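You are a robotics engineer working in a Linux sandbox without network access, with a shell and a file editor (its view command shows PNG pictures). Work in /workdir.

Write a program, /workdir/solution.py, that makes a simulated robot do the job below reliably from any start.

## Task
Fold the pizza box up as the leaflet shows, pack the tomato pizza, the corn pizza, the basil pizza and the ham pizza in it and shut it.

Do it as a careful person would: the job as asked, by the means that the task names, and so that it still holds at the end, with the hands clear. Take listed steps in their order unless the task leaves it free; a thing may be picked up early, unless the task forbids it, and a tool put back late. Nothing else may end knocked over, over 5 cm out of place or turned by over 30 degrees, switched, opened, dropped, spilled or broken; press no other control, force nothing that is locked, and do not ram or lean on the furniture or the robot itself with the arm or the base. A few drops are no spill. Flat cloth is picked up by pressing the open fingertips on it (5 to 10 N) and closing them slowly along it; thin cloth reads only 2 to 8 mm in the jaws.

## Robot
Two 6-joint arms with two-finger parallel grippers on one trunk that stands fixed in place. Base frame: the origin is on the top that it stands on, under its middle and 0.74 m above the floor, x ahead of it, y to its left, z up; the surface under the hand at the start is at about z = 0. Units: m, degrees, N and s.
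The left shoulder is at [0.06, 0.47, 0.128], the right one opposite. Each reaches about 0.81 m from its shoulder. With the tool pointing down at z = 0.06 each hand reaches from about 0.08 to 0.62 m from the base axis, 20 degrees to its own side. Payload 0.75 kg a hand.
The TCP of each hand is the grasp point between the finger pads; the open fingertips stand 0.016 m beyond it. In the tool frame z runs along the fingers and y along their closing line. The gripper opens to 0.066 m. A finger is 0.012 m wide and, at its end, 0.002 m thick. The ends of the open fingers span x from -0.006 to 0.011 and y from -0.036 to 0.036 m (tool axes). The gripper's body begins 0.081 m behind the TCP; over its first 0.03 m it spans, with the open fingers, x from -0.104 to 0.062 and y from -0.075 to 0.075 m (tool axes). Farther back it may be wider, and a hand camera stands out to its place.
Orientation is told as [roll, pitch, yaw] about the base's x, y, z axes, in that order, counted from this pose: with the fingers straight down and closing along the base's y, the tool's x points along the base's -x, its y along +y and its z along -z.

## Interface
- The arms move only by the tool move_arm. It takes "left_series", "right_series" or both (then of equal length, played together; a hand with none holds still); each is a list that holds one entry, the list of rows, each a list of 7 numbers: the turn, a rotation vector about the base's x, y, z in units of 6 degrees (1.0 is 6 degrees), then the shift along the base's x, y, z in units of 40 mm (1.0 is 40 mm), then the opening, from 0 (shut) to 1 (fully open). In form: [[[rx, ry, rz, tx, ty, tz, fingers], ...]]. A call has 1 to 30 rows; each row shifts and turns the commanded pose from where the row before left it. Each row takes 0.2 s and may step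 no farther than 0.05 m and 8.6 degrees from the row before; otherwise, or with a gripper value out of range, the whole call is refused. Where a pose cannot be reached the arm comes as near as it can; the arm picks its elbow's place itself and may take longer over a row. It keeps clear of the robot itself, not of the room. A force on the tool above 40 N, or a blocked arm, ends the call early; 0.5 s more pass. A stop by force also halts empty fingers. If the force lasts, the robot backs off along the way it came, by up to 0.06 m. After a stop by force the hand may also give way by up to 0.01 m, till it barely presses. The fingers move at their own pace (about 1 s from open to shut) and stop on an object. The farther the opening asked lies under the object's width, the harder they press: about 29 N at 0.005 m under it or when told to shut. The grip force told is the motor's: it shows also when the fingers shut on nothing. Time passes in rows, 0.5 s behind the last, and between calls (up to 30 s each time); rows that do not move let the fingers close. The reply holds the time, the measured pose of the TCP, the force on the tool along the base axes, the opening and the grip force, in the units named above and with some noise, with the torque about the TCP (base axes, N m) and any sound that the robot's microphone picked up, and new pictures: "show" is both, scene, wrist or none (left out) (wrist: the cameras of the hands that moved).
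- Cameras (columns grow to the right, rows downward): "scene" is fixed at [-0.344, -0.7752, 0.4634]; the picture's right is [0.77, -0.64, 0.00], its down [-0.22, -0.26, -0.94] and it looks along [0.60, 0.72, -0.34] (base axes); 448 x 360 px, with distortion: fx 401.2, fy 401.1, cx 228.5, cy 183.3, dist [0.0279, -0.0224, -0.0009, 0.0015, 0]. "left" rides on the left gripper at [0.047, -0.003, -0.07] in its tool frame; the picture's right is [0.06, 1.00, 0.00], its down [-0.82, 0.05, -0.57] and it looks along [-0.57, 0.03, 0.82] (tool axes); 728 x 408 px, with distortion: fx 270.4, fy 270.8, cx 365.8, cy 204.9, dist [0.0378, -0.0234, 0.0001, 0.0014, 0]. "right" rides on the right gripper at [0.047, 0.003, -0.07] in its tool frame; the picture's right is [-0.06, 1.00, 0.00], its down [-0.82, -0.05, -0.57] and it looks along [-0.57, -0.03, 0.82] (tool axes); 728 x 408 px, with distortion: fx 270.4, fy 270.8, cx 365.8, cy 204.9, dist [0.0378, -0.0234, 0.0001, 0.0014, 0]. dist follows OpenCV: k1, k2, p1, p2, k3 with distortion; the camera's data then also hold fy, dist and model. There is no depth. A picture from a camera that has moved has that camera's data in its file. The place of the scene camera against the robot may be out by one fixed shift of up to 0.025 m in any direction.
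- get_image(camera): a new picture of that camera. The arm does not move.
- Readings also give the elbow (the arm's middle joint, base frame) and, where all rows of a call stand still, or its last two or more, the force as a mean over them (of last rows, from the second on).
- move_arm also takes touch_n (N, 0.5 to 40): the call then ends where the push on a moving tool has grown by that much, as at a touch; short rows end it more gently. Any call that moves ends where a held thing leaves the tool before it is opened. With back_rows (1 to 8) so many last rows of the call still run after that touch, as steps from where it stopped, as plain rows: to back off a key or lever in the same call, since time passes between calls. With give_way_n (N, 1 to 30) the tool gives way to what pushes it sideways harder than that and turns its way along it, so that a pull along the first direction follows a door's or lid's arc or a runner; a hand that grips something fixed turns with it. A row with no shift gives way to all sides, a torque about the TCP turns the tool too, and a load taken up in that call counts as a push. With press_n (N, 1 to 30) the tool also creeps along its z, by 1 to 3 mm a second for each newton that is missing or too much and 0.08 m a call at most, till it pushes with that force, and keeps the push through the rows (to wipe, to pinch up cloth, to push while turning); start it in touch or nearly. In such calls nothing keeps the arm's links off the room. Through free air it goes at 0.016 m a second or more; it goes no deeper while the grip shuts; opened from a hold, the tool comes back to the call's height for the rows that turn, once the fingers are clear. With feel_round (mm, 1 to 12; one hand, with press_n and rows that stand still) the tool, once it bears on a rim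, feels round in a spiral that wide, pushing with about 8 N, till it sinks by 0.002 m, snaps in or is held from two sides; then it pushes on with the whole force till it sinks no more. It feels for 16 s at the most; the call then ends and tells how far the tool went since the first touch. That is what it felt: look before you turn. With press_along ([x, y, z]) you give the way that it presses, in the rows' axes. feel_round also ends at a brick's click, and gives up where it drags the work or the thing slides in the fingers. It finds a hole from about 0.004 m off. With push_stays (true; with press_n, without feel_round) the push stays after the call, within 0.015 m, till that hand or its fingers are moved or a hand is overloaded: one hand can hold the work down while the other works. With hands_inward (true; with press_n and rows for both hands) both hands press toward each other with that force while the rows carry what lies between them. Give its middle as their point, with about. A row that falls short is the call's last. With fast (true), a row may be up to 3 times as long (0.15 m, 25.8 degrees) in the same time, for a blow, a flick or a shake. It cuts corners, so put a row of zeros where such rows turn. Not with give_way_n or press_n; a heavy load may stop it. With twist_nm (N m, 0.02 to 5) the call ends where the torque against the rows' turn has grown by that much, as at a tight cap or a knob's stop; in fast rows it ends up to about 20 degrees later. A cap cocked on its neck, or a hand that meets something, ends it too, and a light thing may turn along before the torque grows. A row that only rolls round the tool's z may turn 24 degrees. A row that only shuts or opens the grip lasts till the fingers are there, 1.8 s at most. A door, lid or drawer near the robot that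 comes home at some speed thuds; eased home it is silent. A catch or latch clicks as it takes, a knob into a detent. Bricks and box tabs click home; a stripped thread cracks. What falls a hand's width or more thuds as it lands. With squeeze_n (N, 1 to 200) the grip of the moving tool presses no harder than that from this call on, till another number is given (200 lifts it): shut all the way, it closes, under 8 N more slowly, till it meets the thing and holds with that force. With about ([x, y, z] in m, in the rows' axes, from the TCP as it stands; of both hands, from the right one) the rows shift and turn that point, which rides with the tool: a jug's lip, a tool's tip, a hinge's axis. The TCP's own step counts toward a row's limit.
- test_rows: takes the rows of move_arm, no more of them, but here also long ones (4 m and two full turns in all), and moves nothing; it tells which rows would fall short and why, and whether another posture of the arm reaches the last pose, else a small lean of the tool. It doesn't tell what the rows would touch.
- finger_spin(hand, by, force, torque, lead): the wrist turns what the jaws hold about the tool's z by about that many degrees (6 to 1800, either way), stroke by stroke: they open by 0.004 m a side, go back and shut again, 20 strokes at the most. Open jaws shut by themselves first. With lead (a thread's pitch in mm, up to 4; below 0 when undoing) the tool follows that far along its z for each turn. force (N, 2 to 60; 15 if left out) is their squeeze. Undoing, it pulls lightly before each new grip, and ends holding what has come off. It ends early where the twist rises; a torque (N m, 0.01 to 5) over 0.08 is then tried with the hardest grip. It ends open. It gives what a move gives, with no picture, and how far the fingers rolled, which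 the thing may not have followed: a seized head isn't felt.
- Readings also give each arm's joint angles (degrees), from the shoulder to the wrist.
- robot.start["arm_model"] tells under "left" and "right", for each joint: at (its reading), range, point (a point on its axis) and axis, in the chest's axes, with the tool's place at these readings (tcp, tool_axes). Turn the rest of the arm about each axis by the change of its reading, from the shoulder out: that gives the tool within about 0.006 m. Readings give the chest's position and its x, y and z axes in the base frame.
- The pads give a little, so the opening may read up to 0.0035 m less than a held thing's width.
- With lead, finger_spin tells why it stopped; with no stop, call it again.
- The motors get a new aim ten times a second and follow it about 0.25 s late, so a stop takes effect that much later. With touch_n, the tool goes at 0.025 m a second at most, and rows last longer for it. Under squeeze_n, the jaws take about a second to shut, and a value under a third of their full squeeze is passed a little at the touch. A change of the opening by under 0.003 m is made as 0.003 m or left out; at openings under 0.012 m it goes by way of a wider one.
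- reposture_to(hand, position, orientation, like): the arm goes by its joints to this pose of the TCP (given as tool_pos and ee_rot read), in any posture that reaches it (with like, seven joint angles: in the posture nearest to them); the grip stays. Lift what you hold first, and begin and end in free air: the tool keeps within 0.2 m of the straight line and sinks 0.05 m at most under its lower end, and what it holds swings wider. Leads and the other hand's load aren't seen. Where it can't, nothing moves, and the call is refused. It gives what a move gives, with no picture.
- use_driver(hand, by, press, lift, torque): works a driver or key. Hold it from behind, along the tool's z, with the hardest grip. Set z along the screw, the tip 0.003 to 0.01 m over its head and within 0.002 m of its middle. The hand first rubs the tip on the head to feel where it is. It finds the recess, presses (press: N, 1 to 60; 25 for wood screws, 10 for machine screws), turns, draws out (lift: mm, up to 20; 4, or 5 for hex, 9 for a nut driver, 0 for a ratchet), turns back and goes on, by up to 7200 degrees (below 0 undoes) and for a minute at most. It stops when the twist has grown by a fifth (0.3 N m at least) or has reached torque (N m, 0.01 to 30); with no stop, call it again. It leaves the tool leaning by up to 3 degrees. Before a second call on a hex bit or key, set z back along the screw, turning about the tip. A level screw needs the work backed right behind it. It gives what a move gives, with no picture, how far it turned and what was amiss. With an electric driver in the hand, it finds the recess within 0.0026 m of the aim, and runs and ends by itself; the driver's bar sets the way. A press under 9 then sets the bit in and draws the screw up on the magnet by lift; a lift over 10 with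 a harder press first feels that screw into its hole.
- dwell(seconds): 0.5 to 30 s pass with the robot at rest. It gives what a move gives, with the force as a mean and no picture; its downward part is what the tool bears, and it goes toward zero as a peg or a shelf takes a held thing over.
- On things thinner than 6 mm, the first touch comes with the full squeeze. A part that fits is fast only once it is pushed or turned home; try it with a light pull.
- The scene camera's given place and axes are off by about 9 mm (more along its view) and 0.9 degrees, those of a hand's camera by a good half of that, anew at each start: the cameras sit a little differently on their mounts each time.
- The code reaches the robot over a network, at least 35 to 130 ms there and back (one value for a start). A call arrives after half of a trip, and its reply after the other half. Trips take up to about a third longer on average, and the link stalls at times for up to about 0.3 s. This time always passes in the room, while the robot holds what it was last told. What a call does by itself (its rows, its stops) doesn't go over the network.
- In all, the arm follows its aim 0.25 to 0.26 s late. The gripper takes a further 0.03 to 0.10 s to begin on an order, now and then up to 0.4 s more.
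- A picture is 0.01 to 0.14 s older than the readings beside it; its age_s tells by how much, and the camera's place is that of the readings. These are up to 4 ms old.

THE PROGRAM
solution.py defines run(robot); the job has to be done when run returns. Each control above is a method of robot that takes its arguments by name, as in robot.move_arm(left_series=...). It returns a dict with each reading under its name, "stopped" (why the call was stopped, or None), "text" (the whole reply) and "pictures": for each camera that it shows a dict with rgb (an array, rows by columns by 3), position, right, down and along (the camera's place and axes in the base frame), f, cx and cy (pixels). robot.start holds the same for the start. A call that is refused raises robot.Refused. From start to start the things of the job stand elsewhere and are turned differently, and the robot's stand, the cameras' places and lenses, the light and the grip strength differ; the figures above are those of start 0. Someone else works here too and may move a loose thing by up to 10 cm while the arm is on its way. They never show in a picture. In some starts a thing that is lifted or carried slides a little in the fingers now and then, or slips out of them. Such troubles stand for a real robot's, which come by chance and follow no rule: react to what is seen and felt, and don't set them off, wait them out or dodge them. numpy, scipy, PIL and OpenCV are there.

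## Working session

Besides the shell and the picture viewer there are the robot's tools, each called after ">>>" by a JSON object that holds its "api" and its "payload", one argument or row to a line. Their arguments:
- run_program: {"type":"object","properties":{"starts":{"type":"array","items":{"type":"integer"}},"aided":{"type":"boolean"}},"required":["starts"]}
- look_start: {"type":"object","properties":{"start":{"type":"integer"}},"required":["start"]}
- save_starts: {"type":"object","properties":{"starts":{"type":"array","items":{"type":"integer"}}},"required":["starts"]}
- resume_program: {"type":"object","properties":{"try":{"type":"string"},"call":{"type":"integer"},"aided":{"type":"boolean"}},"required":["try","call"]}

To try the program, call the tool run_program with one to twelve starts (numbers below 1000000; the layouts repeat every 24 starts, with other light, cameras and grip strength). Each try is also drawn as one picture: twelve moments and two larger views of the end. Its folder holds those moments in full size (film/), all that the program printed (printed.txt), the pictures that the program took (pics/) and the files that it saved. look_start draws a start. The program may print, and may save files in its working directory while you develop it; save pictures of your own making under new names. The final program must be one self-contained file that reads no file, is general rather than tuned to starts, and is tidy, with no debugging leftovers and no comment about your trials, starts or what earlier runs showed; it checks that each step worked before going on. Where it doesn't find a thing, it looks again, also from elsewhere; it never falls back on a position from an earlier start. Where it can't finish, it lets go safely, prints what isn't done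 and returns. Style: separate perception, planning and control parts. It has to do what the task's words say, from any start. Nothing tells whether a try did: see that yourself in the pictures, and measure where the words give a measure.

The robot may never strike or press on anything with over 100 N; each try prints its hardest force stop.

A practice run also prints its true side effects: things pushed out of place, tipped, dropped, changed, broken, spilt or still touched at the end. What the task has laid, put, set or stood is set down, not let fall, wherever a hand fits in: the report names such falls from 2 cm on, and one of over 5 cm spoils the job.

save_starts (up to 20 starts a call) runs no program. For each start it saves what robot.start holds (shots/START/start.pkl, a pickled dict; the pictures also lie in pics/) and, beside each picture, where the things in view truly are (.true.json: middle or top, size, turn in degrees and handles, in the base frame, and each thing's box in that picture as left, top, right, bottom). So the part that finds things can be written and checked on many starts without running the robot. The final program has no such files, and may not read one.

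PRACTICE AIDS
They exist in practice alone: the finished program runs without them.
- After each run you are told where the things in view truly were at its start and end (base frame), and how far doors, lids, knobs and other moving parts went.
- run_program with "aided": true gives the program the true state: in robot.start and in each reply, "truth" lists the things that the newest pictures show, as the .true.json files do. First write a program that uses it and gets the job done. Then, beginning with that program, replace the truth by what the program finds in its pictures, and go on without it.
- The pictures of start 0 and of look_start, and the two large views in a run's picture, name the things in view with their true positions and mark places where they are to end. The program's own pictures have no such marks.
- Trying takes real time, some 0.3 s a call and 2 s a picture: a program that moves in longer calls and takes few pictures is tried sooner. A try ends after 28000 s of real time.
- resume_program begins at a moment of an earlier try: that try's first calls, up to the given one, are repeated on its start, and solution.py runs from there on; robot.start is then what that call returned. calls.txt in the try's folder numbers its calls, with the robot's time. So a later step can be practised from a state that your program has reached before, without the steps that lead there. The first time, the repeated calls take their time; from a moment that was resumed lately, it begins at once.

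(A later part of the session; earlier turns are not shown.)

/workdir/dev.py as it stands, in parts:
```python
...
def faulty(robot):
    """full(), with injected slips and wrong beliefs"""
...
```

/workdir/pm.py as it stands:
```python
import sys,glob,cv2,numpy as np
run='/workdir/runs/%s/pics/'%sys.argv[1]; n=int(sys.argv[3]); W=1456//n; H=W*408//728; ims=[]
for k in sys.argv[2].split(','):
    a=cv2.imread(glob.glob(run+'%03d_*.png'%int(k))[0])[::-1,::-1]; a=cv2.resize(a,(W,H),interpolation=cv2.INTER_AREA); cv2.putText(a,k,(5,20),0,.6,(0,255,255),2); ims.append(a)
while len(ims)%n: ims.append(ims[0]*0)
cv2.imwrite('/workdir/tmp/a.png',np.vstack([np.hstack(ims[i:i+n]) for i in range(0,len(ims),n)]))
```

View /workdir/runs/118_start215/film.png

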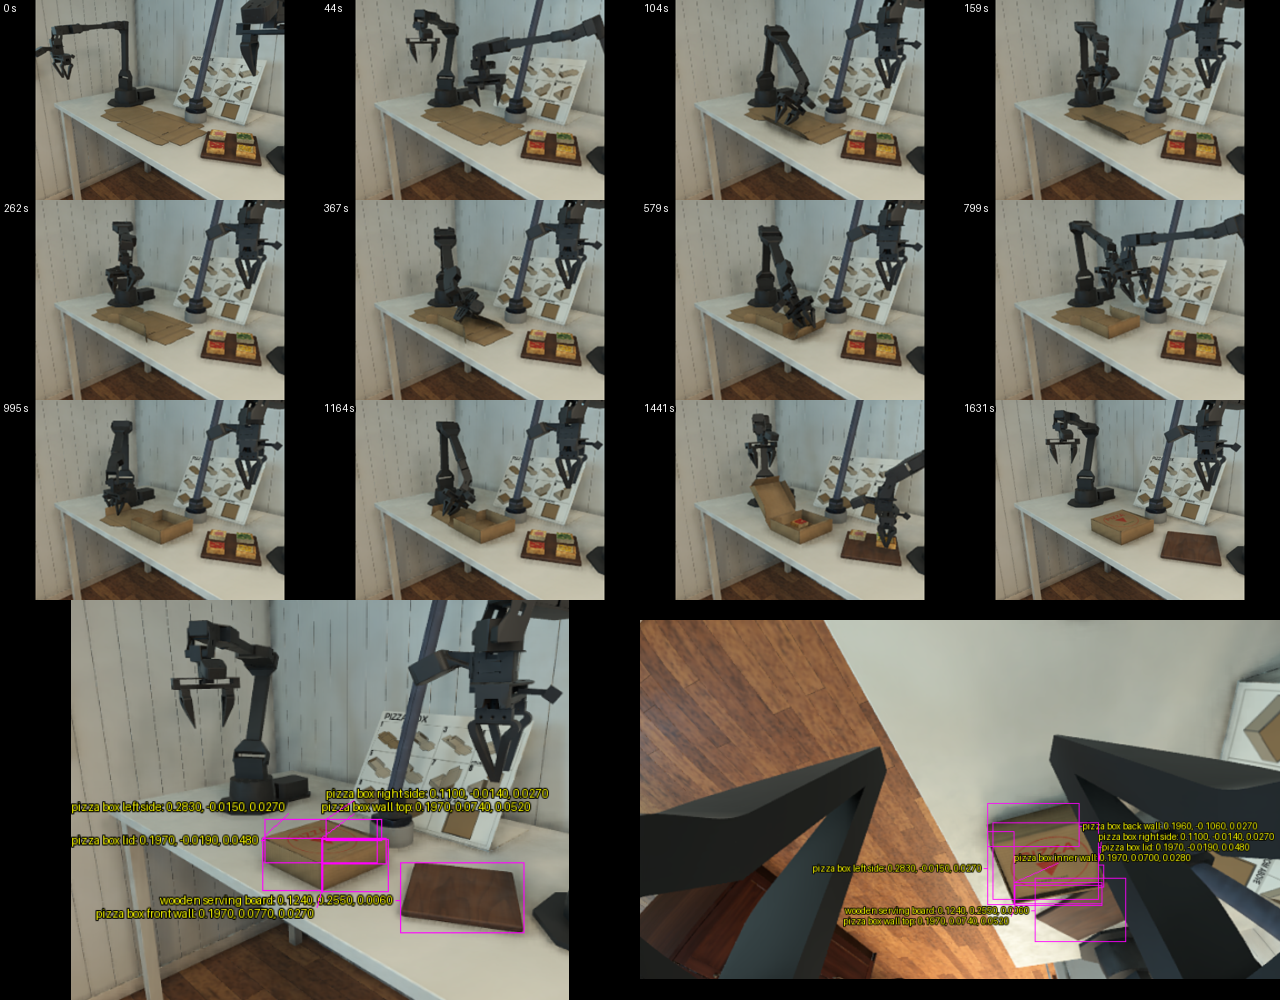

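```bash
cd /workdir; cat src/g_front.py; ls runs/118_start215 | head; for s in 212 213 214 215 216 217 218 219 220 221 222 223; do echo $s $(grep -ci "click" runs/118_start$s/calls.txt) $(grep -ci "thud" runs/118_start$s/calls.txt); done; head -c 600 runs/118_start215/calls.txt
```

```text
class FrontWall:
    """The front hand raises the front wall and rolls the inner wall over the ears; the lid hand seats its tabs."""

    ALONG = 48          # where along the wall the front hand works
    ROLL = 33           # degrees by which that hand is rolled as it raises the wall
    BACKING = 35        # height at which its outer fingertip backs the wall
    HINGE = np.array([-91.5, 1.5])
    HELD = {"front wall": (89, 2), "wall top": (90, 2), "inner wall": (89, 2)}
    SPRUNG = {"front wall": (47, 4), "wall top": (12, 5.5), "inner wall": (75, 5)}

    def __init__(self, bench):
        self.bench, self.arms, self.hand = bench, bench.arms, bench.front_hand

    def at(self, outer, roll, opening, push=(0, 0)):
        """The outer fingertip at this y and z, with the closing line rolled up toward the lid."""
        middle = outer + opening / 2 * np.array([cos(roll), sin(roll)])
        return self.bench.aim((self.ALONG, *middle), (0, sin(roll), -cos(roll)), (-1, 0, 0), opening, (0, *push))

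    def lifted(self, angle, opening, back=0):
        """The fingers on both sides of the standing inner wall, with the front wall this far off the table."""
        lean = 0.35 * angle
        fingers = np.array([0, -sin(lean), -cos(lean)])
        folds = {"front wall": angle, "wall top": 0, "inner wall": 90 + lean - angle}
        return self.bench.aim(self.bench.on_panel("inner wall", (0, -178, 1.5), folds) - back * fingers,
                              fingers, (-1, 0, 0), opening)

    def raised(self, angle, newtons=2.5):
        """The outer finger bears the wall at this angle, first by its top corner and then by its face."""
        up, out = np.array([-cos(angle), sin(angle)]), np.array([-sin(angle), -cos(angle)])
        across = np.array([cos(self.ROLL), sin(self.ROLL)])
        face = self.HINGE + (self.BACKING - 1.5) * up + 1.5 * out
        corner = self.HINGE + 58.5 * up + 1.5 * out
        return self.at(face + across * min(0, (corner - face) @ across), self.ROLL, 66, -out * newtons)

    def rolled(self, angle):
        """The inner fingertip bears on the inner wall, which slopes down into the box by this angle."""
        top = np.interp(angle, [52, 70, 90], [0, 45, 90])
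        crease = np.array([-91.5 + 7 * sin(top), 51.5 + 7 * cos(top)])
        inner = crease + 36 * np.array([cos(angle), -sin(angle)]) + 1.5 * np.array([sin(angle), cos(angle)])
        outer = np.array([-93, min(self.BACKING + np.interp(angle, [-20, 10], [8, 0]), inner[1])])
        span = inner - outer
        push = np.interp(angle, [0, 15], [2.5, 0]), -np.interp(angle, [0, 10, 50, 90], [0, 2.5, 2.5, 0])
        return self.at(outer, np.degrees(np.arctan2(span[1], span[0])), np.hypot(*span), push)

    def pinch(self, z, opening=0, newtons=0):
        return self.at(np.array([-87.5 - opening / 2, z]), 0, opening, (0, -newtons))

    def top(self, z, newtons=0, back=0):
        """The lid hand's shut fingers on the wall's top; they lean to keep clear of the other hand."""
        return self.bench.aim((-60, back - 85.5, z), (0.22, -0.2, -1), (0, 1, 0), 3, -newtons * UP)

    def lookout(self):
        return self.bench.vantage(0, -170, (0, -1, 0), 150)

    def see(self):
        self.bench.inspect(self.hand, self.lookout)

    def stands(self):
        """Whether the wall is seen to stay up once the hands have left it."""
        self.bench.world.loosen(5 * MM, 2)
        self.bench.judge(self.hand, self.lookout(), self.HELD, self.SPRUNG, 1.5)
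        self.see()
        self.bench.park(self.hand)
        return self.bench.world.angle("front wall") > 80

    def prise(self):
        """Lifts the front wall by the inner wall, till it rests high enough for a finger to pass under it."""
        arms, hand, world = self.arms, self.hand, self.bench.world
        for bend in (42, 46, 50):
            angle = world.angle("front wall")
            if angle >= 14:
                return
            self.bench.travel(hand, self.lifted(angle, 50, 35))
            arms.go(hand, self.lifted(angle, 50), step=0.01)
            arms.go(hand, self.lifted(angle, 0), self.lifted(angle, 0), squeeze_n=20)
            if self.bench.holds_card(hand):
                arms.go(hand, *[self.lifted(up, 0) for up in sweep(angle, bend, 3)])
                arms.dwell(8)
                arms.go(hand, *[self.lifted(down, 0) for down in sweep(bend, 22, 3)])
            free = hand.aim.but(opening=50 * MM)
            arms.go(hand, free, free.shifted(-0.04 * free.axes[:, 2]), step=0.012)
            world.expect("front wall", 20, 10)
            world.expect("inner wall", world.angle("inner wall"), 5)
            self.see()
        raise Unfinished("the front wall does not stay off the table")

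    def stand_up(self):
        angle = self.bench.world.angle("front wall")
        start = self.raised(angle, 0).shifted(self.bench.way((0, -6, 0)) * MM)
        self.bench.travel(self.hand, start.shifted(-0.09 * start.axes[:, 2]))
        self.arms.go(self.hand, start.shifted(-0.02 * start.axes[:, 2]), start, step=0.012)
        self.arms.track(self.hand, *[self.raised(a) for a in sweep(angle, 90, 4)], *[self.raised(90)] * 3, rows=4)

    def roll_over(self):
        arms, hand = self.arms, self.hand
        over_edge = self.at(np.array([-93, self.BACKING + 8]), 41, 66, (2.5, 0))
        arms.track(hand, over_edge, *[self.rolled(angle) for angle in sweep(-21, 60, 3)], squeeze_n=15)
        hand.bias *= 0.5
        arms.go(hand, self.pinch(24, 0, 6), squeeze_n=13)
        arms.go(hand, self.pinch(12, 0, 10), step=0.004)
        arms.go(hand, self.pinch(12), self.pinch(12), squeeze_n=20)
        arms.go(hand, self.pinch(12), squeeze_n=12)

    def seat_tabs(self):
        """A pinch at the wall's foot brings the tabs over their slots; as it opens, the push on top sends them in."""
        arms, hand, presser = self.arms, self.hand, self.bench.lid_hand
        self.bench.unhold(presser)
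        self.bench.travel(presser, self.top(110, back=130))
        arms.go(presser, self.top(78, back=15), self.top(64))
        arms.settle(presser)
        arms.go(presser, self.top(57), self.top(55, 12), self.top(53, 24), step=0.004)
        arms.go(hand, self.pinch(10, 0, 8), self.pinch(7, 0, 10), step=0.003)
        for attempt in range(6):
            arms.go(hand, *[self.pinch(8, 0, 4)] * 3, squeeze_n=200 if attempt else 22)
            arms.go(hand, *[self.pinch(8, 14)] * 3)
            arms.go(presser, self.top(53, 25 + attempt))
        arms.go(hand, self.pinch(9, 20), squeeze_n=200)
        arms.dwell(6)

    def leave(self):
        """The front hand goes back the way it came, which frees it whether the wall holds or not."""
        arms, hand, presser = self.arms, self.hand, self.bench.lid_hand
        arms.go(presser, self.top(56), self.top(78, back=15), self.top(120, back=170))
        back = [self.rolled(angle) for angle in sweep(60, 0, 10)] + [self.raised(angle) for angle in (90, 70, 45)]
        back = [aim.but(push=(0, 0, 0), opening=min(Hand.FULL, aim.opening + 6 * MM)) for aim in back]
        arms.go(hand, *back, back[-1].shifted(-0.09 * back[-1].axes[:, 2]), step=0.012)


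def roll_front_wall(bench):
    """Done when the wall stays up and both tabs have clicked; a wall that stays up in silence is pressed once more."""
    wall, world = FrontWall(bench), bench.world
    for attempt in range(4):
        if world.angle("front wall") > 40 and wall.stands() and (bench.arms.clicks >= 2 or attempt > 1):
            for name in ("near wall", "far wall", "near front ear", "far front ear", *wall.HELD):
                world.expect(name, 89.5, 1)
            return
        bench.place_box("far", 0.195, 0.085)
        bench.hold(bench.lid_hand, 60)
        wall.see()
        wall.prise()
        wall.stand_up()
        world.believe(wall.SPRUNG)
        wall.roll_over()
        wall.seat_tabs()
        wall.leave()
    raise Unfinished("the front wall's tabs do not hold")
calls.txt
film
film.png
pics
printed.txt
solution.py
212 0 0
213 0 0
214 0 0
215 0 0
216 0 0
217 0 0
218 0 0
219 0 0
220 0 0
221 0 0
222 0 0
223 0 0
1 1.7 s reposture_to
2 1.8 s get_image
3 3.8 s reposture_to
4 3.8 s get_image
5 7.1 s move_arm
6 9.5 s move_arm
7 9.6 s get_image
8 12.0 s move_arm
9 12.0 s get_image
10 13.5 s move_arm
11 13.6 s get_image
12 16.9 s move_arm
13 17.0 s get_image
14 21.7 s move_arm
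15 21.8 s get_image
16 25.6 s move_arm
17 28.4 s move_arm
18 30.8 s move_arm
19 30.8 s get_image
20 33.2 s move_arm
21 33.3 s get_image
22 34.8 s move_arm
23 34.9 s get_image
24 37.9 s move_arm
25 38.0 s get_image
26 43.8 s move_arm
27 43.8 s get_image
28 47.6 s move_arm
29 50.4 s move_arm
30 50.5 s get_image
31 53.1 s move_arm
32 53.
```

```bash
cd /workdir && for s in 212 213 214 215 216 217 218 219 220 221 222 223; do echo $s $(awk '{if($4=="dwell" && $2-p>5.5 && $2-p<6.8) printf "%s@%s ", $1,$2; p=$2}' runs/118_start$s/calls.txt); done; grep -n "clicks" src/*.py; for d in runs/10[3-8]_*; do [ -f $d/log.txt ] && echo $(basename $d) $(grep -ci click $d/log.txt) $(grep "snap.* end" $d/log.txt | grep -o "wt=[0-9]*\|iw=[0-9]*"); done | column -c 200; grep -hi click runs/108_start17*/log.txt | head -8
```

```text
212 347@777.3
213 363@853.6
214 342@771.6
215 338@783.3
216 310@738.9
217 324@753.5
218 335@789.5
219 336@801.2
220 342@813.8
221 338@794.4
222 337@791.0
223 322@746.5
src/d_control.py:151:        self.clicks = 0
src/d_control.py:161:        self.clicks += reply["text"].count("click")
src/g_front.py:135:        if world.angle("front wall") > 40 and wall.stands() and (bench.arms.clicks >= 2 or attempt > 1):
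  [call 311] heard: click, click
  [call 309] heard: click, click
  [call 312] heard: click, click
  [call 307] heard: click, clickbash: column: command not found
```

```bash
cd /workdir && for d in runs/09[0-9]_* runs/10[0-8]_* runs/9[0-9]_*; do [ -f $d/log.txt ] && grep -q "snap.* end" $d/log.txt && echo -n "$(basename $d | sed s/start//):$(grep -oi 'click' $d/log.txt | wc -l):$(grep "snap.* end" $d/log.txt | grep -o "wt=[0-9]*" | cut -c4-) "; done; echo; python3 pm.py 118_start215 340,372 3; python3 -c "
from PIL import Image; print(Image.open('/workdir/tmp/a.png').size)"; ls runs/118_start215/film
```

```text
093_0:0:88 095_25:0: 095_32:2:91 095_41:2:91 097_1:2:89 097_11:2:90 097_12:0: 097_19:2:93 097_20:2:86 097_23:0: 097_25:2:90 097_8:2:78 098_1:2:92 098_12:2:93 098_14:2:90 098_18:2:90 098_19:2:90 098_2:2:90 098_23:2:91 098_4:2:91 098_5:2: 098_7:2:90 100_49:2:80 100_53:2:80 100_54:2:78 100_58:2:80 100_61:2:78 100_64:0: 100_65:2:84 100_66:2:78 100_70:0: 102_64:2:92 102_70:2:92 102_72:2:91 102_75:2:91 102_81:2:79 102_82:2:91 102_87:2:90 102_93:2:90 107_148:2:90 107_150:2:90 107_152:2:91 107_153:2:90 107_155:2:90 107_156:2:90 107_157:2:88 107_158:2:91 107_159:2:89 107_160:2:91 107_161:2:91 107_163:2:88 108_168:2:90 108_169:2:90 108_171:2:91 108_173:2:90 108_174:2:89 108_178:2:91 108_181:2:90 108_183:2:90 
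(1204, 602)
00_0s.png
01_44s.png
02_104s.png
03_159s.png
04_262s.png
05_367s.png
06_579s.png
07_799s.png
08_995s.png
09_1164s.png
10_1441s.png
11_1631s.pngTraceback (most recent call last):
  File "/workdir/pm.py", line 4, in <module>
    a=cv2.imread(glob.glob(run+'%03d_*.png'%int(k))[0])[::-1,::-1]; a=cv2.resize(a,(W,H),interpolation=cv2.INTER_AREA); cv2.putText(a,k,(5,20),0,.6,(0,255,255),2); ims.append(a)
                 ~~~~~~~~~~~~~~~~~~~~~~~~~~~~~~~~~~^^^
IndexError: list index out of range
```

```bash
cd /workdir && cmp solution.py old/final_v3.py && grep -n -i "trial\|earlier\|showed\|debug\|TODO\|start [0-9]" solution.py; cat > solution.py <<'EOF'
import sys; sys.path.insert(0,'/workdir')
import dev
def run(robot): dev.faulty(robot)
EOF
```

```text
492:    trials, scores = believed + np.radians(np.arange(-99, 100, 3.0)), []
493:    trials = trials[(np.abs(trials - believed) <= 3.5 * doubt) & (trials > np.radians(-60 if Box.EARS[k] else -3))]
494:    for angles[k] in trials:
496:    scores = np.array(scores) - 12 * np.log1p(((trials - believed) / doubt) ** 2)
497:    return trials[scores.argmax()]
599:        trial = deepcopy(self)
600:        trial.believe(guess)
601:        return max(trial.observe(trial.hands[hand.name], picture) * trial.merit, 0)
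749:    best = lambda trials: max((fit_square(view, *trial) for trial in trials), key=lambda fit: fit[0])
```

>>> {"api": "run_program", "payload": {
  "starts": [224,225,227,229,231,234,236,239],
  "aided": true
}}

```text
start 224: the program ran to its end; ended at 1705 s after 771 calls; force stops 0; side effects: pizza tomato was dropped, not set down; tomato pizza was let fall 6 cm into its place; picture: runs/119_start224/film.png
truly, at the start (base frame, m): pizza box middle [0.188, -0.023, 0.002], turned -176.0 degrees; tomato pizza middle [0.212, 0.225, 0.021], turned 90.0 degrees; pizza box inside top [0.188, -0.025, 0.003], turned -176.0 degrees; corn pizza middle [0.216, 0.319, 0.021], turned 173.0 degrees; basil pizza middle [0.112, 0.324, 0.021], turned -91.0 degrees; ham pizza middle [0.108, 0.23, 0.021], turned -6.0 degrees; pizza box lid flap middle [0.212, -0.358, 0.002], turned to 0.0 degrees (shut 90.0, open 0.0); pizza box left lid wing middle [0.306, -0.247, 0.002], turned to 0.0 degrees (shut 90.0, open 0.0); pizza box lid middle [0.204, -0.251, 0.002], turned to 0.0 degrees (shut 90.0, open 0.0); wooden serving board middle [0.162, 0.275, 0.006], turned 87.0 degrees; pizza box left back ear middle [0.307, -0.131, 0.002], turned to 0.0 degrees (shut 90.0, open 0.0); pizza box right lid wing middle [0.103, -0.262, 0.002], turned to 0.0 degrees (shut 90.0, open 0.0); pizza box left front ear middle [0.29, 0.102, 0.002], turned to -0.0 degrees (shut 90.0, open 0.0); pizza box inner wall middle [0.175, 0.149, 0.002], turned to 0.0 degrees (shut 90.0, open 0.0); pizza box back wall middle [0.196, -0.14, 0.002], turned to -0.0 degrees (shut 90.0, open 0.0); pizza box wall top middle [0.177, 0.121, 0.002], turned to -0.0 degrees (shut 90.0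, open 0.0)
truly, at the end (base frame, m): pizza box middle [0.188, -0.019, 0.002], turned -180.0 degrees; tomato pizza middle [0.161, -0.062, 0.012], turned 90.0 degrees; pizza box inside top [0.188, -0.02, 0.003], turned -180.0 degrees; corn pizza middle [0.228, -0.045, 0.012], turned -90.0 degrees; basil pizza middle [0.213, 0.019, 0.012], turned -90.0 degrees; ham pizza middle [0.149, 0.009, 0.012], turned 90.0 degrees; wooden serving board middle [0.162, 0.275, 0.006], turned 87.0 degrees; pizza box back wall middle [0.188, -0.111, 0.027], turned to 87.5 degrees (shut 90.0, open 0.0); pizza box wall top middle [0.188, 0.07, 0.052], turned to 90.1 degrees (shut 90.0, open 0.0); pizza box front wall middle [0.188, 0.073, 0.027], turned to 89.4 degrees (shut 90.0, open 0.0); pizza box inner wall middle [0.188, 0.066, 0.027], turned to 89.1 degrees (shut 90.0, open 0.0); pizza box lid flap middle [0.188, 0.061, 0.031], turned to 87.1 degrees (shut 90.0, open 0.0); pizza box lid middle [0.188, -0.026, 0.051], turned to 92.6 degrees (shut 90.0, open 0.0); pizza box left lid wing middle [0.27, -0.022, 0.032], turned to 90.2 degrees (shut 90.0, open 0.0); pizza box left side middle [0.275, -0.019, 0.027], turned to 89.5 degrees (shut 90.0, open 0.0); pizza box right lid wing middle [0.106, -0.023, 0.032], turned to 90.4 degrees (shut 90.0, open 0.0)
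truly, parts that move: pizza box lid flap turns from 90 (shut) to 0 (open) degrees: 0 at the start, 0 to 144.3 on the way, 87.1 at the end; pizza box left lid wing turns from 90 (shut) to 0 (open) degrees: 0 at the start, 0 to 152.7 on the way, 90.2 at the end; pizza box lid turns from 90 (shut) to 0 (open) degrees: 0 at the start, -0.7 to 92.6 on the way, 92.6 at the end; pizza box left back ear turns from 90 (shut) to 0 (open) degrees: 0 at the start, -68 to 153.1 on the way, 89.4 at the end; pizza box right lid wing turns from 90 (shut) to 0 (open) degrees: 0 at the start, 0 to 152.4 on the way, 90.4 at the end; pizza box left front ear turns from 90 (shut) to 0 (open) degrees: -0 at the start, -68.1 to 152.9 on the way, 89.6 at the end; pizza box inner wall turns from 90 (shut) to 0 (open) degrees: 0 at the start, -0.1 to 139.8 on the way, 89.1 at the end; pizza box back wall turns from 90 (shut) to 0 (open) degrees: -0 at the start, -1.1 to 90.6 on the way, 87.5 at the end
The box is folded, holds the four pizzas and is shut.

start 225: the program ran to its end; ended at 1922 s after 832 calls; force stops 0; side effects: tomato pizza was let fall 5 cm into its place; picture: runs/119_start225/film.png
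truly, at the start (base frame, m): pizza box middle [0.211, 0.094, 0.002], turned 5.0 degrees; tomato pizza middle [0.128, -0.196, 0.021], turned -91.0 degrees; pizza box inside top [0.211, 0.096, 0.003], turned 5.0 degrees; corn pizza middle [0.121, -0.29, 0.021], turned -8.0 degrees; basil pizza middle [0.224, -0.298, 0.021], turned 88.0 degrees; ham pizza middle [0.232, -0.204, 0.021], turned 173.0 degrees; pizza box right lid wing middle [0.293, 0.333, 0.002], turned to 0.0 degrees (shut 90.0, open 0.0); pizza box lid flap middle [0.184, 0.428, 0.002], turned to 0.0 degrees (shut 90.0, open 0.0); pizza box lid middle [0.192, 0.322, 0.002], turned to 0.0 degrees (shut 90.0, open 0.0); pizza box right back ear middle [0.313, 0.219, 0.002], turned to 0.0 degrees (shut 90.0, open 0.0); wooden serving board middle [0.176, -0.247, 0.006], turned -94.0 degrees; leaflet middle [0.453, 0.116, 0.133], turned -86.0 degrees; pizza box back wall middle [0.202, 0.211, 0.002], turned to -0.0 degrees (shut 90.0, open 0.0); pizza box left lid wing middle [0.091, 0.317, 0.002], turned to 0.0 degrees (shut 90.0, open 0.0); pizza box right side middle [0.323, 0.103, 0.002], turned to 0.0 degrees (shut 90.0, open 0.0); pizza box inner wall middle [0.225, -0.078, 0.002], turned to 0.0 degrees (shut 90.0, open 0.0)
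truly, at the end (base frame, m): wooden serving board middle [0.176, -0.247, 0.006], turned -94.0 degrees; pizza box back wall middle [0.195, 0.112, 0.027], turned to 87.5 degrees (shut 90.0, open 0.0); pizza box wall top middle [0.197, -0.069, 0.052], turned to 90.0 degrees (shut 90.0, open 0.0); leaflet middle [0.453, 0.116, 0.133], turned -86.0 degrees; pizza box front wall middle [0.197, -0.073, 0.027], turned to 89.4 degrees (shut 90.0, open 0.0); pizza box inner wall middle [0.197, -0.066, 0.027], turned to 89.2 degrees (shut 90.0, open 0.0); pizza box lid flap middle [0.197, -0.061, 0.029], turned to 86.7 degrees (shut 90.0, open 0.0); pizza box lid middle [0.196, 0.026, 0.051], turned to 93.0 degrees (shut 90.0, open 0.0); pizza box right lid wing middle [0.278, 0.024, 0.031], turned to 89.8 degrees (shut 90.0, open 0.0); pizza box right side middle [0.283, 0.02, 0.027], turned to 89.5 degrees (shut 90.0, open 0.0); pizza box left lid wing middle [0.114, 0.022, 0.031], turned to 90.5 degrees (shut 90.0, open 0.0); pizza box left side middle [0.11, 0.018, 0.027], turned to 89.6 degrees (shut 90.0, open 0.0)
truly, parts that move: pizza box right lid wing turns from 90 (shut) to 0 (open) degrees: 0 at the start, 0 to 153.2 on the way, 89.8 at the end; pizza box lid flap turns from 90 (shut) to 0 (open) degrees: 0 at the start, 0 to 143.6 on the way, 86.7 at the end; pizza box lid turns from 90 (shut) to 0 (open) degrees: 0 at the start, -1 to 93 on the way, 93 at the end; pizza box right back ear turns from 90 (shut) to 0 (open) degrees: 0 at the start, -29.1 to 152.3 on the way, 89.4 at the end; pizza box back wall turns from 90 (shut) to 0 (open) degrees: -0 at the start, -1 to 90.5 on the way, 87.5 at the end; pizza box left lid wing turns from 90 (shut) to 0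 (open) degrees: 0 at the start, 0 to 153.9 on the way, 90.5 at the end; pizza box right side turns from 90 (shut) to 0 (open) degrees: 0 at the start, 0 to 148.5 on the way, 89.5 at the end; pizza box inner wall turns from 90 (shut) to 0 (open) degrees: 0 at the start, -0.1 to 130 on the way, 89.2 at the end
The box is folded, holds the four pizzas and is shut.

start 227: the program ran to its end; ended at 1686 s after 756 calls; force stops 0; side effects: pizza basil was dropped, not set down; basil pizza was let fall 6 cm into its place; picture: runs/119_start227/film.png
truly, at the start (base frame, m): pizza box middle [0.158, -0.061, 0.002], turned -180.0 degrees; tomato pizza middle [0.22, 0.214, 0.021], turned 98.0 degrees; corn pizza middle [0.212, 0.308, 0.021], turned -179.0 degrees; basil pizza middle [0.108, 0.299, 0.021], turned -83.0 degrees; ham pizza middle [0.116, 0.205, 0.021], turned 2.0 degrees; pizza box left front ear middle [0.269, 0.057, 0.002], turned to -0.0 degrees (shut 90.0, open 0.0); pizza box left side middle [0.27, -0.06, 0.002], turned to 0.0 degrees (shut 90.0, open 0.0); pizza box front wall middle [0.158, 0.056, 0.002], turned to -0.0 degrees (shut 90.0, open 0.0); pizza box wall top middle [0.158, 0.084, 0.002], turned to -0.0 degrees (shut 90.0, open 0.0); pizza box inner wall middle [0.158, 0.112, 0.002], turned to 0.0 degrees (shut 90.0, open 0.0); pizza box left back ear middle [0.27, -0.177, 0.002], turned to 0.0 degrees (shut 90.0, open 0.0); pizza box back wall middle [0.159, -0.178, 0.002], turned to -0.0 degrees (shut 90.0, open 0.0); pizza box right front ear middle [0.046, 0.056, 0.002], turned to -0.0 degrees (shut 90.0, open 0.0); pizza box right side middle [0.046, -0.061, 0.002], turned to 0.0 degrees (shut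 90.0, open 0.0); wooden serving board middle [0.164, 0.257, 0.006], turned 95.0 degrees; pizza box right back ear middle [0.047, -0.177, 0.002], turned to 0.0 degrees (shut 90.0, open 0.0)
truly, at the end (base frame, m): pizza box middle [0.198, -0.021, 0.002], turned 179.0 degrees; tomato pizza middle [0.172, -0.065, 0.012], turned 89.0 degrees; pizza box inside top [0.198, -0.023, 0.003], turned 179.0 degrees; corn pizza middle [0.237, -0.051, 0.012], turned 89.0 degrees; basil pizza middle [0.227, 0.017, 0.012], turned -90.0 degrees; ham pizza middle [0.159, 0.007, 0.012], turned 179.0 degrees; wooden serving board middle [0.164, 0.257, 0.006], turned 95.0 degrees; pizza box left back ear middle [0.255, -0.11, 0.027], turned to 89.5 degrees (shut 90.0, open 0.0); pizza box back wall middle [0.197, -0.113, 0.027], turned to 89.2 degrees (shut 90.0, open 0.0); pizza box wall top middle [0.199, 0.067, 0.052], turned to 89.5 degrees (shut 90.0, open 0.0); pizza box right back ear middle [0.138, -0.109, 0.027], turned to 89.5 degrees (shut 90.0, open 0.0); pizza box front wall middle [0.199, 0.071, 0.027], turned to 89.4 degrees (shut 90.0, open 0.0); pizza box inner wall middle [0.199, 0.064, 0.027], turned to 89.7 degrees (shut 90.0, open 0.0); pizza box lid flap middle [0.199, 0.06, 0.025], turned to 87.1 degrees (shut 90.0, open 0.0); pizza box lid middle [0.198, -0.027, 0.048], turned to 93.0 degrees (shut 90.0, open 0.0); pizza box left lid wing middle [0.28, -0.025, 0.029], turned to 87.9 degrees (shut 90.0, open 0.0)
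truly, parts that move: pizza box left front ear turns from 90 (shut) to 0 (open) degrees: -0 at the start, -30.5 to 152.9 on the way, 89.6 at the end; pizza box left side turns from 90 (shut) to 0 (open) degrees: 0 at the start, 0 to 149 on the way, 89.5 at the end; pizza box front wall turns from 90 (shut) to 0 (open) degrees: -0 at the start, -0.2 to 90.6 on the way, 89.4 at the end; pizza box wall top turns from 90 (shut) to 0 (open) degrees: -0 at the start, -1 to 92.4 on the way, 89.5 at the end; pizza box inner wall turns from 90 (shut) to 0 (open) degrees: 0 at the start, -0.1 to 142.7 on the way, 89.7 at the end; pizza box left back ear turns from 90 (shut) to 0 (open) degrees: 0 at the start, -31 to 152.4 on the way, 89.5 at the end; pizza box back wall turns from 90 (shut) to 0 (open) degrees: -0 at the start, -0.9 to 90.5 on the way, 89.2 at the end; pizza box right front ear turns from 90 (shut) to 0 (open) degrees: -0 at the start, -71.5 to 153.4 on the way, 89.6 at the end
The box is folded, holds the four pizzas and is shut.

start 229: the program ran to its end; ended at 1786 s after 803 calls; force stops 0; side effects: none; picture: runs/119_start229/film.png
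truly, at the start (base frame, m): pizza box middle [0.181, -0.107, 0.002], turned -174.0 degrees; tomato pizza middle [0.2, 0.217, 0.021], turned 111.0 degrees; pizza box inside top [0.182, -0.109, 0.003], turned -174.0 degrees; corn pizza middle [0.171, 0.307, 0.021], turned -166.0 degrees; basil pizza middle [0.072, 0.274, 0.021], turned -70.0 degrees; ham pizza middle [0.102, 0.185, 0.021], turned 15.0 degrees; pizza box left lid wing middle [0.306, -0.327, 0.002], turned to 0.0 degrees (shut 90.0, open 0.0); pizza box lid flap middle [0.215, -0.44, 0.002], turned to 0.0 degrees (shut 90.0, open 0.0); pizza box lid middle [0.205, -0.334, 0.002], turned to 0.0 degrees (shut 90.0, open 0.0); pizza box left back ear middle [0.304, -0.211, 0.002], turned to 0.0 degrees (shut 90.0, open 0.0); pizza box right lid wing middle [0.104, -0.348, 0.002], turned to 0.0 degrees (shut 90.0, open 0.0); pizza box back wall middle [0.193, -0.223, 0.002], turned to -0.0 degrees (shut 90.0, open 0.0); wooden serving board middle [0.136, 0.246, 0.006], turned 108.0 degrees; pizza box left side middle [0.293, -0.096, 0.002], turned to 0.0 degrees (shut 90.0, open 0.0); pizza box right back ear middle [0.082, -0.234, 0.002], turned to 0.0 degrees (shut 90.0, open 0.0)
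truly, at the end (base frame, m): pizza box middle [0.195, -0.017, 0.002], turned 180.0 degrees; tomato pizza middle [0.163, -0.061, 0.012], turned 90.0 degrees; corn pizza middle [0.229, -0.045, 0.012], turned 90.0 degrees; basil pizza middle [0.221, 0.021, 0.012], turned -90.0 degrees; ham pizza middle [0.155, 0.013, 0.012], turned 90.0 degrees; wooden serving board middle [0.136, 0.246, 0.006], turned 108.0 degrees; pizza box left back ear middle [0.254, -0.105, 0.027], turned to 89.6 degrees (shut 90.0, open 0.0); pizza box back wall middle [0.195, -0.108, 0.027], turned to 90.0 degrees (shut 90.0, open 0.0); pizza box wall top middle [0.195, 0.072, 0.051], turned to 91.1 degrees (shut 90.0, open 0.0); pizza box right back ear middle [0.136, -0.105, 0.027], turned to 89.6 degrees (shut 90.0, open 0.0); pizza box front wall middle [0.195, 0.075, 0.027], turned to 89.4 degrees (shut 90.0, open 0.0); pizza box inner wall middle [0.195, 0.068, 0.027], turned to 88.1 degrees (shut 90.0, open 0.0); pizza box lid flap middle [0.195, 0.065, 0.024], turned to 88.0 degrees (shut 90.0, open 0.0); pizza box lid middle [0.195, -0.022, 0.048], turned to 92.2 degrees (shut 90.0, open 0.0); pizza box left side middle [0.282, -0.017, 0.027], turned to 89.5 degrees (shut 90.0, open 0.0); pizza box right lid wing middle [0.112, -0.019, 0.029], turned to 87.9 degrees (shut 90.0, open 0.0)
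truly, parts that move: pizza box left lid wing turns from 90 (shut) to 0 (open) degrees: 0 at the start, 0 to 154.9 on the way, 91.7 at the end; pizza box lid flap turns from 90 (shut) to 0 (open) degrees: 0 at the start, 0 to 141.7 on the way, 88 at the end; pizza box lid turns from 90 (shut) to 0 (open) degrees: 0 at the start, -0.7 to 92.2 on the way, 92.2 at the end; pizza box left back ear turns from 90 (shut) to 0 (open) degrees: 0 at the start, -66.9 to 152.5 on the way, 89.6 at the end; pizza box right lid wing turns from 90 (shut) to 0 (open) degrees: 0 at the start, 0 to 150.3 on the way, 87.9 at the end; pizza box back wall turns from 90 (shut) to 0 (open) degrees: -0 at the start, -1 to 90.5 on the way, 90 at the end; pizza box left side turns from 90 (shut) to 0 (open) degrees: 0 at the start, 0 to 157.4 on the way, 89.5 at the end; pizza box right back ear turns from 90 (shut) to 0 (open) degrees: 0 at the start, -71.9 to 152.8 on the way, 89.6 at the end
The box is folded, holds the four pizzas and is shut.

start 231: the program ran to its end; ended at 1746 s after 796 calls; force stops 1, the hardest at 41 N; side effects: pizza basil was dropped, not set down; basil pizza was let fall 6 cm into its place; picture: runs/119_start231/film.png
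truly, at the start (base frame, m): pizza box middle [0.21, 0.125, 0.002], turned 0.0 degrees; tomato pizza middle [0.146, -0.195, 0.021], turned -76.0 degrees; pizza box inside top [0.21, 0.127, 0.003], turned 0.0 degrees; corn pizza middle [0.164, -0.288, 0.021], turned 7.0 degrees; basil pizza middle [0.266, -0.267, 0.021], turned 103.0 degrees; ham pizza middle [0.248, -0.175, 0.021], turned -172.0 degrees; leaflet middle [0.472, 0.074, 0.133], turned -88.0 degrees; pizza box right front ear middle [0.321, 0.007, 0.002], turned to -0.0 degrees (shut 90.0, open 0.0); pizza box right side middle [0.322, 0.125, 0.002], turned to 0.0 degrees (shut 90.0, open 0.0); pizza box front wall middle [0.21, 0.008, 0.002], turned to -0.0 degrees (shut 90.0, open 0.0); pizza box wall top middle [0.21, -0.02, 0.002], turned to -0.0 degrees (shut 90.0, open 0.0); pizza box inner wall middle [0.21, -0.048, 0.002], turned to 0.0 degrees (shut 90.0, open 0.0); pizza box right back ear middle [0.322, 0.241, 0.002], turned to 0.0 degrees (shut 90.0, open 0.0); wooden serving board middle [0.206, -0.231, 0.006], turned -79.0 degrees; pizza box back wall middle [0.211, 0.242, 0.002], turned to -0.0 degrees (shut 90.0, open 0.0); pizza box left front ear middle [0.098, 0.008, 0.002], turned to -0.0 degrees (shut 90.0, open 0.0)
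truly, at the end (base frame, m): wooden serving board middle [0.206, -0.231, 0.006], turned -79.0 degrees; pizza box back wall middle [0.187, 0.114, 0.027], turned to 89.3 degrees (shut 90.0, open 0.0); pizza box wall top middle [0.187, -0.066, 0.051], turned to 91.5 degrees (shut 90.0, open 0.0); pizza box front wall middle [0.187, -0.069, 0.027], turned to 89.4 degrees (shut 90.0, open 0.0); pizza box inner wall middle [0.187, -0.062, 0.027], turned to 87.7 degrees (shut 90.0, open 0.0); pizza box lid middle [0.187, 0.028, 0.048], turned to 92.9 degrees (shut 90.0, open 0.0); leaflet middle [0.472, 0.074, 0.133], turned -88.0 degrees; pizza box right lid wing middle [0.27, 0.025, 0.029], turned to 87.9 degrees (shut 90.0, open 0.0); pizza box right side middle [0.274, 0.022, 0.027], turned to 89.5 degrees (shut 90.0, open 0.0); pizza box left lid wing middle [0.104, 0.026, 0.029], turned to 87.9 degrees (shut 90.0, open 0.0); pizza box left side middle [0.1, 0.023, 0.027], turned to 89.5 degrees (shut 90.0, open 0.0)
truly, parts that move: pizza box right front ear turns from 90 (shut) to 0 (open) degrees: -0 at the start, -32.3 to 152.4 on the way, 89.6 at the end; pizza box right side turns from 90 (shut) to 0 (open) degrees: 0 at the start, 0 to 149.4 on the way, 89.5 at the end; pizza box front wall turns from 90 (shut) to 0 (open) degrees: -0 at the start, -0.2 to 91.3 on the way, 89.4 at the end; pizza box wall top turns from 90 (shut) to 0 (open) degrees: -0 at the start, -0.5 to 94.2 on the way, 91.5 at the end; pizza box inner wall turns from 90 (shut) to 0 (open) degrees: 0 at the start, 0 to 134.4 on the way, 87.7 at the end; pizza box right back ear turns from 90 (shut) to 0 (open) degrees: 0 at the start, -32.8 to 150.6 on the way, 89.6 at the end; pizza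 box back wall turns from 90 (shut) to 0 (open) degrees: -0 at the start, -1.7 to 90.5 on the way, 89.3 at the end; pizza box left front ear turns from 90 (shut) to 0 (open) degrees: -0 at the start, -58.4 to 152.9 on the way, 89.6 at the end
The box is folded, holds the four pizzas and is shut.

start 234: the program ran to its end; ended at 1827 s after 840 calls; force stops 1, the hardest at 44 N; side effects: pizza corn broken; picture: runs/119_start234/film.png
truly, at the start (base frame, m): pizza box middle [0.179, 0.073, 0.002], turned 9.0 degrees; tomato pizza middle [0.021, -0.239, 0.021], turned -61.0 degrees; pizza box inside top [0.178, 0.074, 0.003], turned 9.0 degrees; corn pizza middle [0.062, -0.324, 0.021], turned 22.0 degrees; basil pizza middle [0.155, -0.279, 0.021], turned 118.0 degrees; ham pizza middle [0.115, -0.194, 0.021], turned -157.0 degrees; pizza box right lid wing middle [0.241, 0.318, 0.002], turned to 0.0 degrees (shut 90.0, open 0.0); leaflet middle [0.485, 0.183, 0.133], turned -87.0 degrees; pizza box lid flap middle [0.124, 0.403, 0.002], turned to 0.0 degrees (shut 90.0, open 0.0); pizza box right back ear middle [0.27, 0.206, 0.002], turned to 0.0 degrees (shut 90.0, open 0.0); pizza box lid middle [0.141, 0.298, 0.002], turned to 0.0 degrees (shut 90.0, open 0.0); pizza box back wall middle [0.16, 0.188, 0.002], turned to -0.0 degrees (shut 90.0, open 0.0); wooden serving board middle [0.088, -0.259, 0.006], turned -64.0 degrees; pizza box right side middle [0.289, 0.091, 0.002], turned to 0.0 degrees (shut 90.0, open 0.0); pizza box left lid wing middle [0.041, 0.285, 0.002], turned to 0.0 degrees (shut 90.0, open 0.0)
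truly, at the end (base frame, m): pizza box middle [0.18, 0.163, 0.002], turned 9.0 degrees; tomato pizza middle [0.142, 0.193, 0.012], turned -81.0 degrees; pizza box inside top [0.179, 0.164, 0.003], turned 9.0 degrees; corn pizza middle [0.187, -0.197, 0.016], turned 28.0 degrees; basil pizza middle [0.155, -0.28, 0.021], turned 117.0 degrees; ham pizza middle [0.111, -0.195, 0.021], turned -160.0 degrees; pizza box lid flap middle [0.142, 0.406, 0.167], turned to 80.8 degrees (shut 90.0, open 0.0); pizza box right lid wing middle [0.233, 0.357, 0.108], turned to 88.6 degrees (shut 90.0, open 0.0); pizza box lid middle [0.15, 0.355, 0.091], turned to 5.9 degrees (shut 90.0, open 0.0); pizza box left lid wing middle [0.071, 0.331, 0.108], turned to 90.4 degrees (shut 90.0, open 0.0); pizza box right back ear middle [0.224, 0.259, 0.027], turned to 89.8 degrees (shut 90.0, open 0.0); pizza box back wall middle [0.163, 0.273, 0.017], turned to 37.3 degrees (shut 90.0, open 0.0); pizza box left back ear middle [0.108, 0.241, 0.027], turned to 89.8 degrees (shut 90.0, open 0.0); pizza box right side middle [0.265, 0.176, 0.027], turned to 89.4 degrees (shut 90.0, open 0.0); wooden serving board middle [0.088, -0.26, 0.006], turned -65.0 degrees; leaflet middle [0.485, 0.183, 0.133], turned -87.0 degrees
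truly, parts that move: pizza box right lid wing turns from 90 (shut) to 0 (open) degrees: 0 at the start, 0 to 150.5 on the way, 88.6 at the end; pizza box lid flap turns from 90 (shut) to 0 (open) degrees: 0 at the start, 0 to 141.7 on the way, 80.8 at the end; pizza box right back ear turns from 90 (shut) to 0 (open) degrees: 0 at the start, -72.5 to 153.3 on the way, 89.8 at the end; pizza box lid turns from 90 (shut) to 0 (open) degrees: 0 at the start, -0.8 to 19.4 on the way, 5.9 at the end; pizza box back wall turns from 90 (shut) to 0 (open) degrees: -0 at the start, -1.1 to 41.1 on the way, 37.3 at the end; pizza box right side turns from 90 (shut) to 0 (open) degrees: 0 at the start, 0 to 158.9 on the way, 89.4 at the end; pizza box left lid wing turns from 90 (shut) to 0 (open) degrees: 0 at the start, 0 to 153.8 on the way, 90.4 at the end; pizza box left back ear turns from 90 (shut) to 0 (open) degrees: 0 at the start, -60.5 to 153.4 on the way, 89.8 at the end
Stopped, because the tomato pizza is not to be seen. Not done: pack the pizzas, shut the lid.

start 236: the program ran to its end; ended at 1771 s after 772 calls; force stops 0; side effects: pizza corn was dropped, not set down; corn pizza was let fall 6 cm into its place; picture: runs/119_start236/film.png
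truly, at the start (base frame, m): pizza box middle [0.255, -0.041, 0.002], turned -172.0 degrees; tomato pizza middle [0.202, 0.202, 0.021], turned 92.0 degrees; pizza box inside top [0.255, -0.043, 0.003], turned -172.0 degrees; corn pizza middle [0.204, 0.296, 0.021], turned 175.0 degrees; basil pizza middle [0.1, 0.298, 0.021], turned -89.0 degrees; ham pizza middle [0.098, 0.204, 0.021], turned -4.0 degrees; pizza box left side middle [0.365, -0.025, 0.002], turned to -0.0 degrees (shut 90.0, open 0.0); pizza box front wall middle [0.238, 0.075, 0.002], turned to -0.0 degrees (shut 90.0, open 0.0); pizza box left front ear middle [0.348, 0.091, 0.002], turned to -0.0 degrees (shut 90.0, open 0.0); pizza box wall top middle [0.234, 0.103, 0.002], turned to -0.0 degrees (shut 90.0, open 0.0); pizza box inner wall middle [0.23, 0.131, 0.002], turned to -0.0 degrees (shut 90.0, open 0.0); pizza box back wall middle [0.271, -0.156, 0.002], turned to -0.0 degrees (shut 90.0, open 0.0); pizza box right side middle [0.144, -0.057, 0.002], turned to 0.0 degrees (shut 90.0, open 0.0); pizza box left back ear middle [0.381, -0.14, 0.002], turned to 0.0 degrees (shut 90.0, open 0.0); pizza box right front ear middle [0.128, 0.06, 0.002], turned to -0.0 degrees (shut 90.0, open 0.0); pizza box right back ear middle [0.161, -0.172, 0.002], turned to 0.0 degrees (shut 90.0, open 0.0)
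truly, at the end (base frame, m): pizza box middle [0.2, -0.021, 0.002], turned -179.0 degrees; tomato pizza middle [0.171, -0.06, 0.012], turned 90.0 degrees; pizza box inside top [0.2, -0.023, 0.003], turned -179.0 degrees; corn pizza middle [0.239, -0.047, 0.012], turned 90.0 degrees; basil pizza middle [0.225, 0.018, 0.012], turned -90.0 degrees; ham pizza middle [0.158, 0.007, 0.012], turned 91.0 degrees; wooden serving board middle [0.151, 0.25, 0.006], turned 89.0 degrees; pizza box back wall middle [0.201, -0.114, 0.027], turned to 87.6 degrees (shut 90.0, open 0.0); pizza box left back ear middle [0.259, -0.109, 0.027], turned to 89.5 degrees (shut 90.0, open 0.0); pizza box right back ear middle [0.142, -0.11, 0.027], turned to 89.5 degrees (shut 90.0, open 0.0); pizza box wall top middle [0.199, 0.068, 0.052], turned to 90.5 degrees (shut 90.0, open 0.0); pizza box front wall middle [0.199, 0.071, 0.027], turned to 89.4 degrees (shut 90.0, open 0.0); pizza box inner wall middle [0.199, 0.064, 0.027], turned to 88.6 degrees (shut 90.0, open 0.0); pizza box lid flap middle [0.199, 0.059, 0.024], turned to 85.2 degrees (shut 90.0, open 0.0); pizza box lid middle [0.2, -0.028, 0.048], turned to 94.6 degrees (shut 90.0, open 0.0); pizza box left lid wing middle [0.282, -0.025, 0.029], turned to 90.0 degrees (shut 90.0, open 0.0)
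truly, parts that move: pizza box left side turns from 90 (shut) to 0 (open) degrees: -0 at the start, -0 to 150.1 on the way, 89.6 at the end; pizza box front wall turns from 90 (shut) to 0 (open) degrees: -0 at the start, -0.3 to 91.3 on the way, 89.4 at the end; pizza box left front ear turns from 90 (shut) to 0 (open) degrees: -0 at the start, -35.1 to 152.7 on the way, 89.6 at the end; pizza box wall top turns from 90 (shut) to 0 (open) degrees: -0 at the start, -0.5 to 93.9 on the way, 90.5 at the end; pizza box inner wall turns from 90 (shut) to 0 (open) degrees: -0 at the start, -0 to 142.6 on the way, 88.6 at the end; pizza box back wall turns from 90 (shut) to 0 (open) degrees: -0 at the start, -0.9 to 90.5 on the way, 87.6 at the end; pizza box right side turns from 90 (shut) to 0 (open) degrees: 0 at the start, 0 to 155.6 on the way, 89.6 at the end; pizza box left back ear turns from 90 (shut) to 0 (open) degrees: 0 at the start, -35.6 to 154 on the way, 89.5 at the end
The box is folded, holds the four pizzas and is shut.

start 239: the program ran to its end; ended at 1840 s after 799 calls; force stops 0; side effects: pizza corn was dropped, not set down; corn pizza was let fall 5 cm into its place; picture: runs/119_start239/film.png
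truly, at the start (base frame, m): pizza box middle [0.16, -0.071, 0.002], turned -179.0 degrees; tomato pizza middle [0.192, 0.24, 0.021], turned 123.0 degrees; pizza box inside top [0.16, -0.072, 0.003], turned -179.0 degrees; corn pizza middle [0.145, 0.322, 0.021], turned -154.0 degrees; basil pizza middle [0.055, 0.269, 0.021], turned -58.0 degrees; ham pizza middle [0.102, 0.188, 0.021], turned 27.0 degrees; pizza box left lid wing middle [0.264, -0.301, 0.002], turned to 0.0 degrees (shut 90.0, open 0.0); pizza box lid flap middle [0.164, -0.406, 0.002], turned to 0.0 degrees (shut 90.0, open 0.0); pizza box lid middle [0.163, -0.299, 0.002], turned to 0.0 degrees (shut 90.0, open 0.0); pizza box left back ear middle [0.273, -0.186, 0.002], turned to 0.0 degrees (shut 90.0, open 0.0); wooden serving board middle [0.124, 0.255, 0.006], turned 120.0 degrees; pizza box back wall middle [0.162, -0.187, 0.002], turned to -0.0 degrees (shut 90.0, open 0.0); pizza box right lid wing middle [0.061, -0.303, 0.002], turned to 0.0 degrees (shut 90.0, open 0.0)
truly, at the end (base frame, m): pizza box middle [0.2, -0.039, 0.002], turned 176.0 degrees; tomato pizza middle [0.163, -0.087, 0.012], turned 86.0 degrees; pizza box inside top [0.2, -0.041, 0.003], turned 176.0 degrees; corn pizza middle [0.238, -0.072, 0.012], turned 86.0 degrees; basil pizza middle [0.228, -0.009, 0.012], turned -94.0 degrees; ham pizza middle [0.162, -0.014, 0.012], turned 86.0 degrees; wooden serving board middle [0.124, 0.255, 0.006], turned 120.0 degrees; pizza box left back ear middle [0.252, -0.132, 0.027], turned to 89.6 degrees (shut 90.0, open 0.0); pizza box back wall middle [0.193, -0.131, 0.027], turned to 89.6 degrees (shut 90.0, open 0.0); pizza box wall top middle [0.206, 0.049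, 0.052], turned to 89.6 degrees (shut 90.0, open 0.0); pizza box lid middle [0.199, -0.045, 0.048], turned to 92.6 degrees (shut 90.0, open 0.0); pizza box front wall middle [0.207, 0.052, 0.027], turned to 89.4 degrees (shut 90.0, open 0.0); pizza box left lid wing middle [0.282, -0.048, 0.029], turned to 87.9 degrees (shut 90.0, open 0.0); pizza box left side middle [0.286, -0.046, 0.027], turned to 89.5 degrees (shut 90.0, open 0.0); pizza box inner wall middle [0.206, 0.045, 0.027], turned to 89.6 degrees (shut 90.0, open 0.0); pizza box lid flap middle [0.206, 0.041, 0.024], turned to 87.5 degrees (shut 90.0, open 0.0)
truly, parts that move: pizza box left lid wing turns from 90 (shut) to 0 (open) degrees: 0 at the start, 0 to 153.6 on the way, 87.9 at the end; pizza box lid flap turns from 90 (shut) to 0 (open) degrees: 0 at the start, 0 to 138.8 on the way, 87.5 at the end; pizza box lid turns from 90 (shut) to 0 (open) degrees: 0 at the start, -0.9 to 92.6 on the way, 92.6 at the end; pizza box left back ear turns from 90 (shut) to 0 (open) degrees: 0 at the start, -22.9 to 152.4 on the way, 89.6 at the end; pizza box back wall turns from 90 (shut) to 0 (open) degrees: -0 at the start, -1 to 90.5 on the way, 89.6 at the end; pizza box right lid wing turns from 90 (shut) to 0 (open) degrees: 0 at the start, 0 to 155.7 on the way, 89.4 at the end; pizza box inner wall turns from 90 (shut) to 0 (open) degrees: 0 at the start, 0 to 138.1 on the way, 89.6 at the end; pizza box wall top turns from 90 (shut) to 0 (open) degrees: -0 at the start, -0.7 to 93.8 on the way, 89.6 at the end
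The box is folded, holds the four pizzas and is shut.
```

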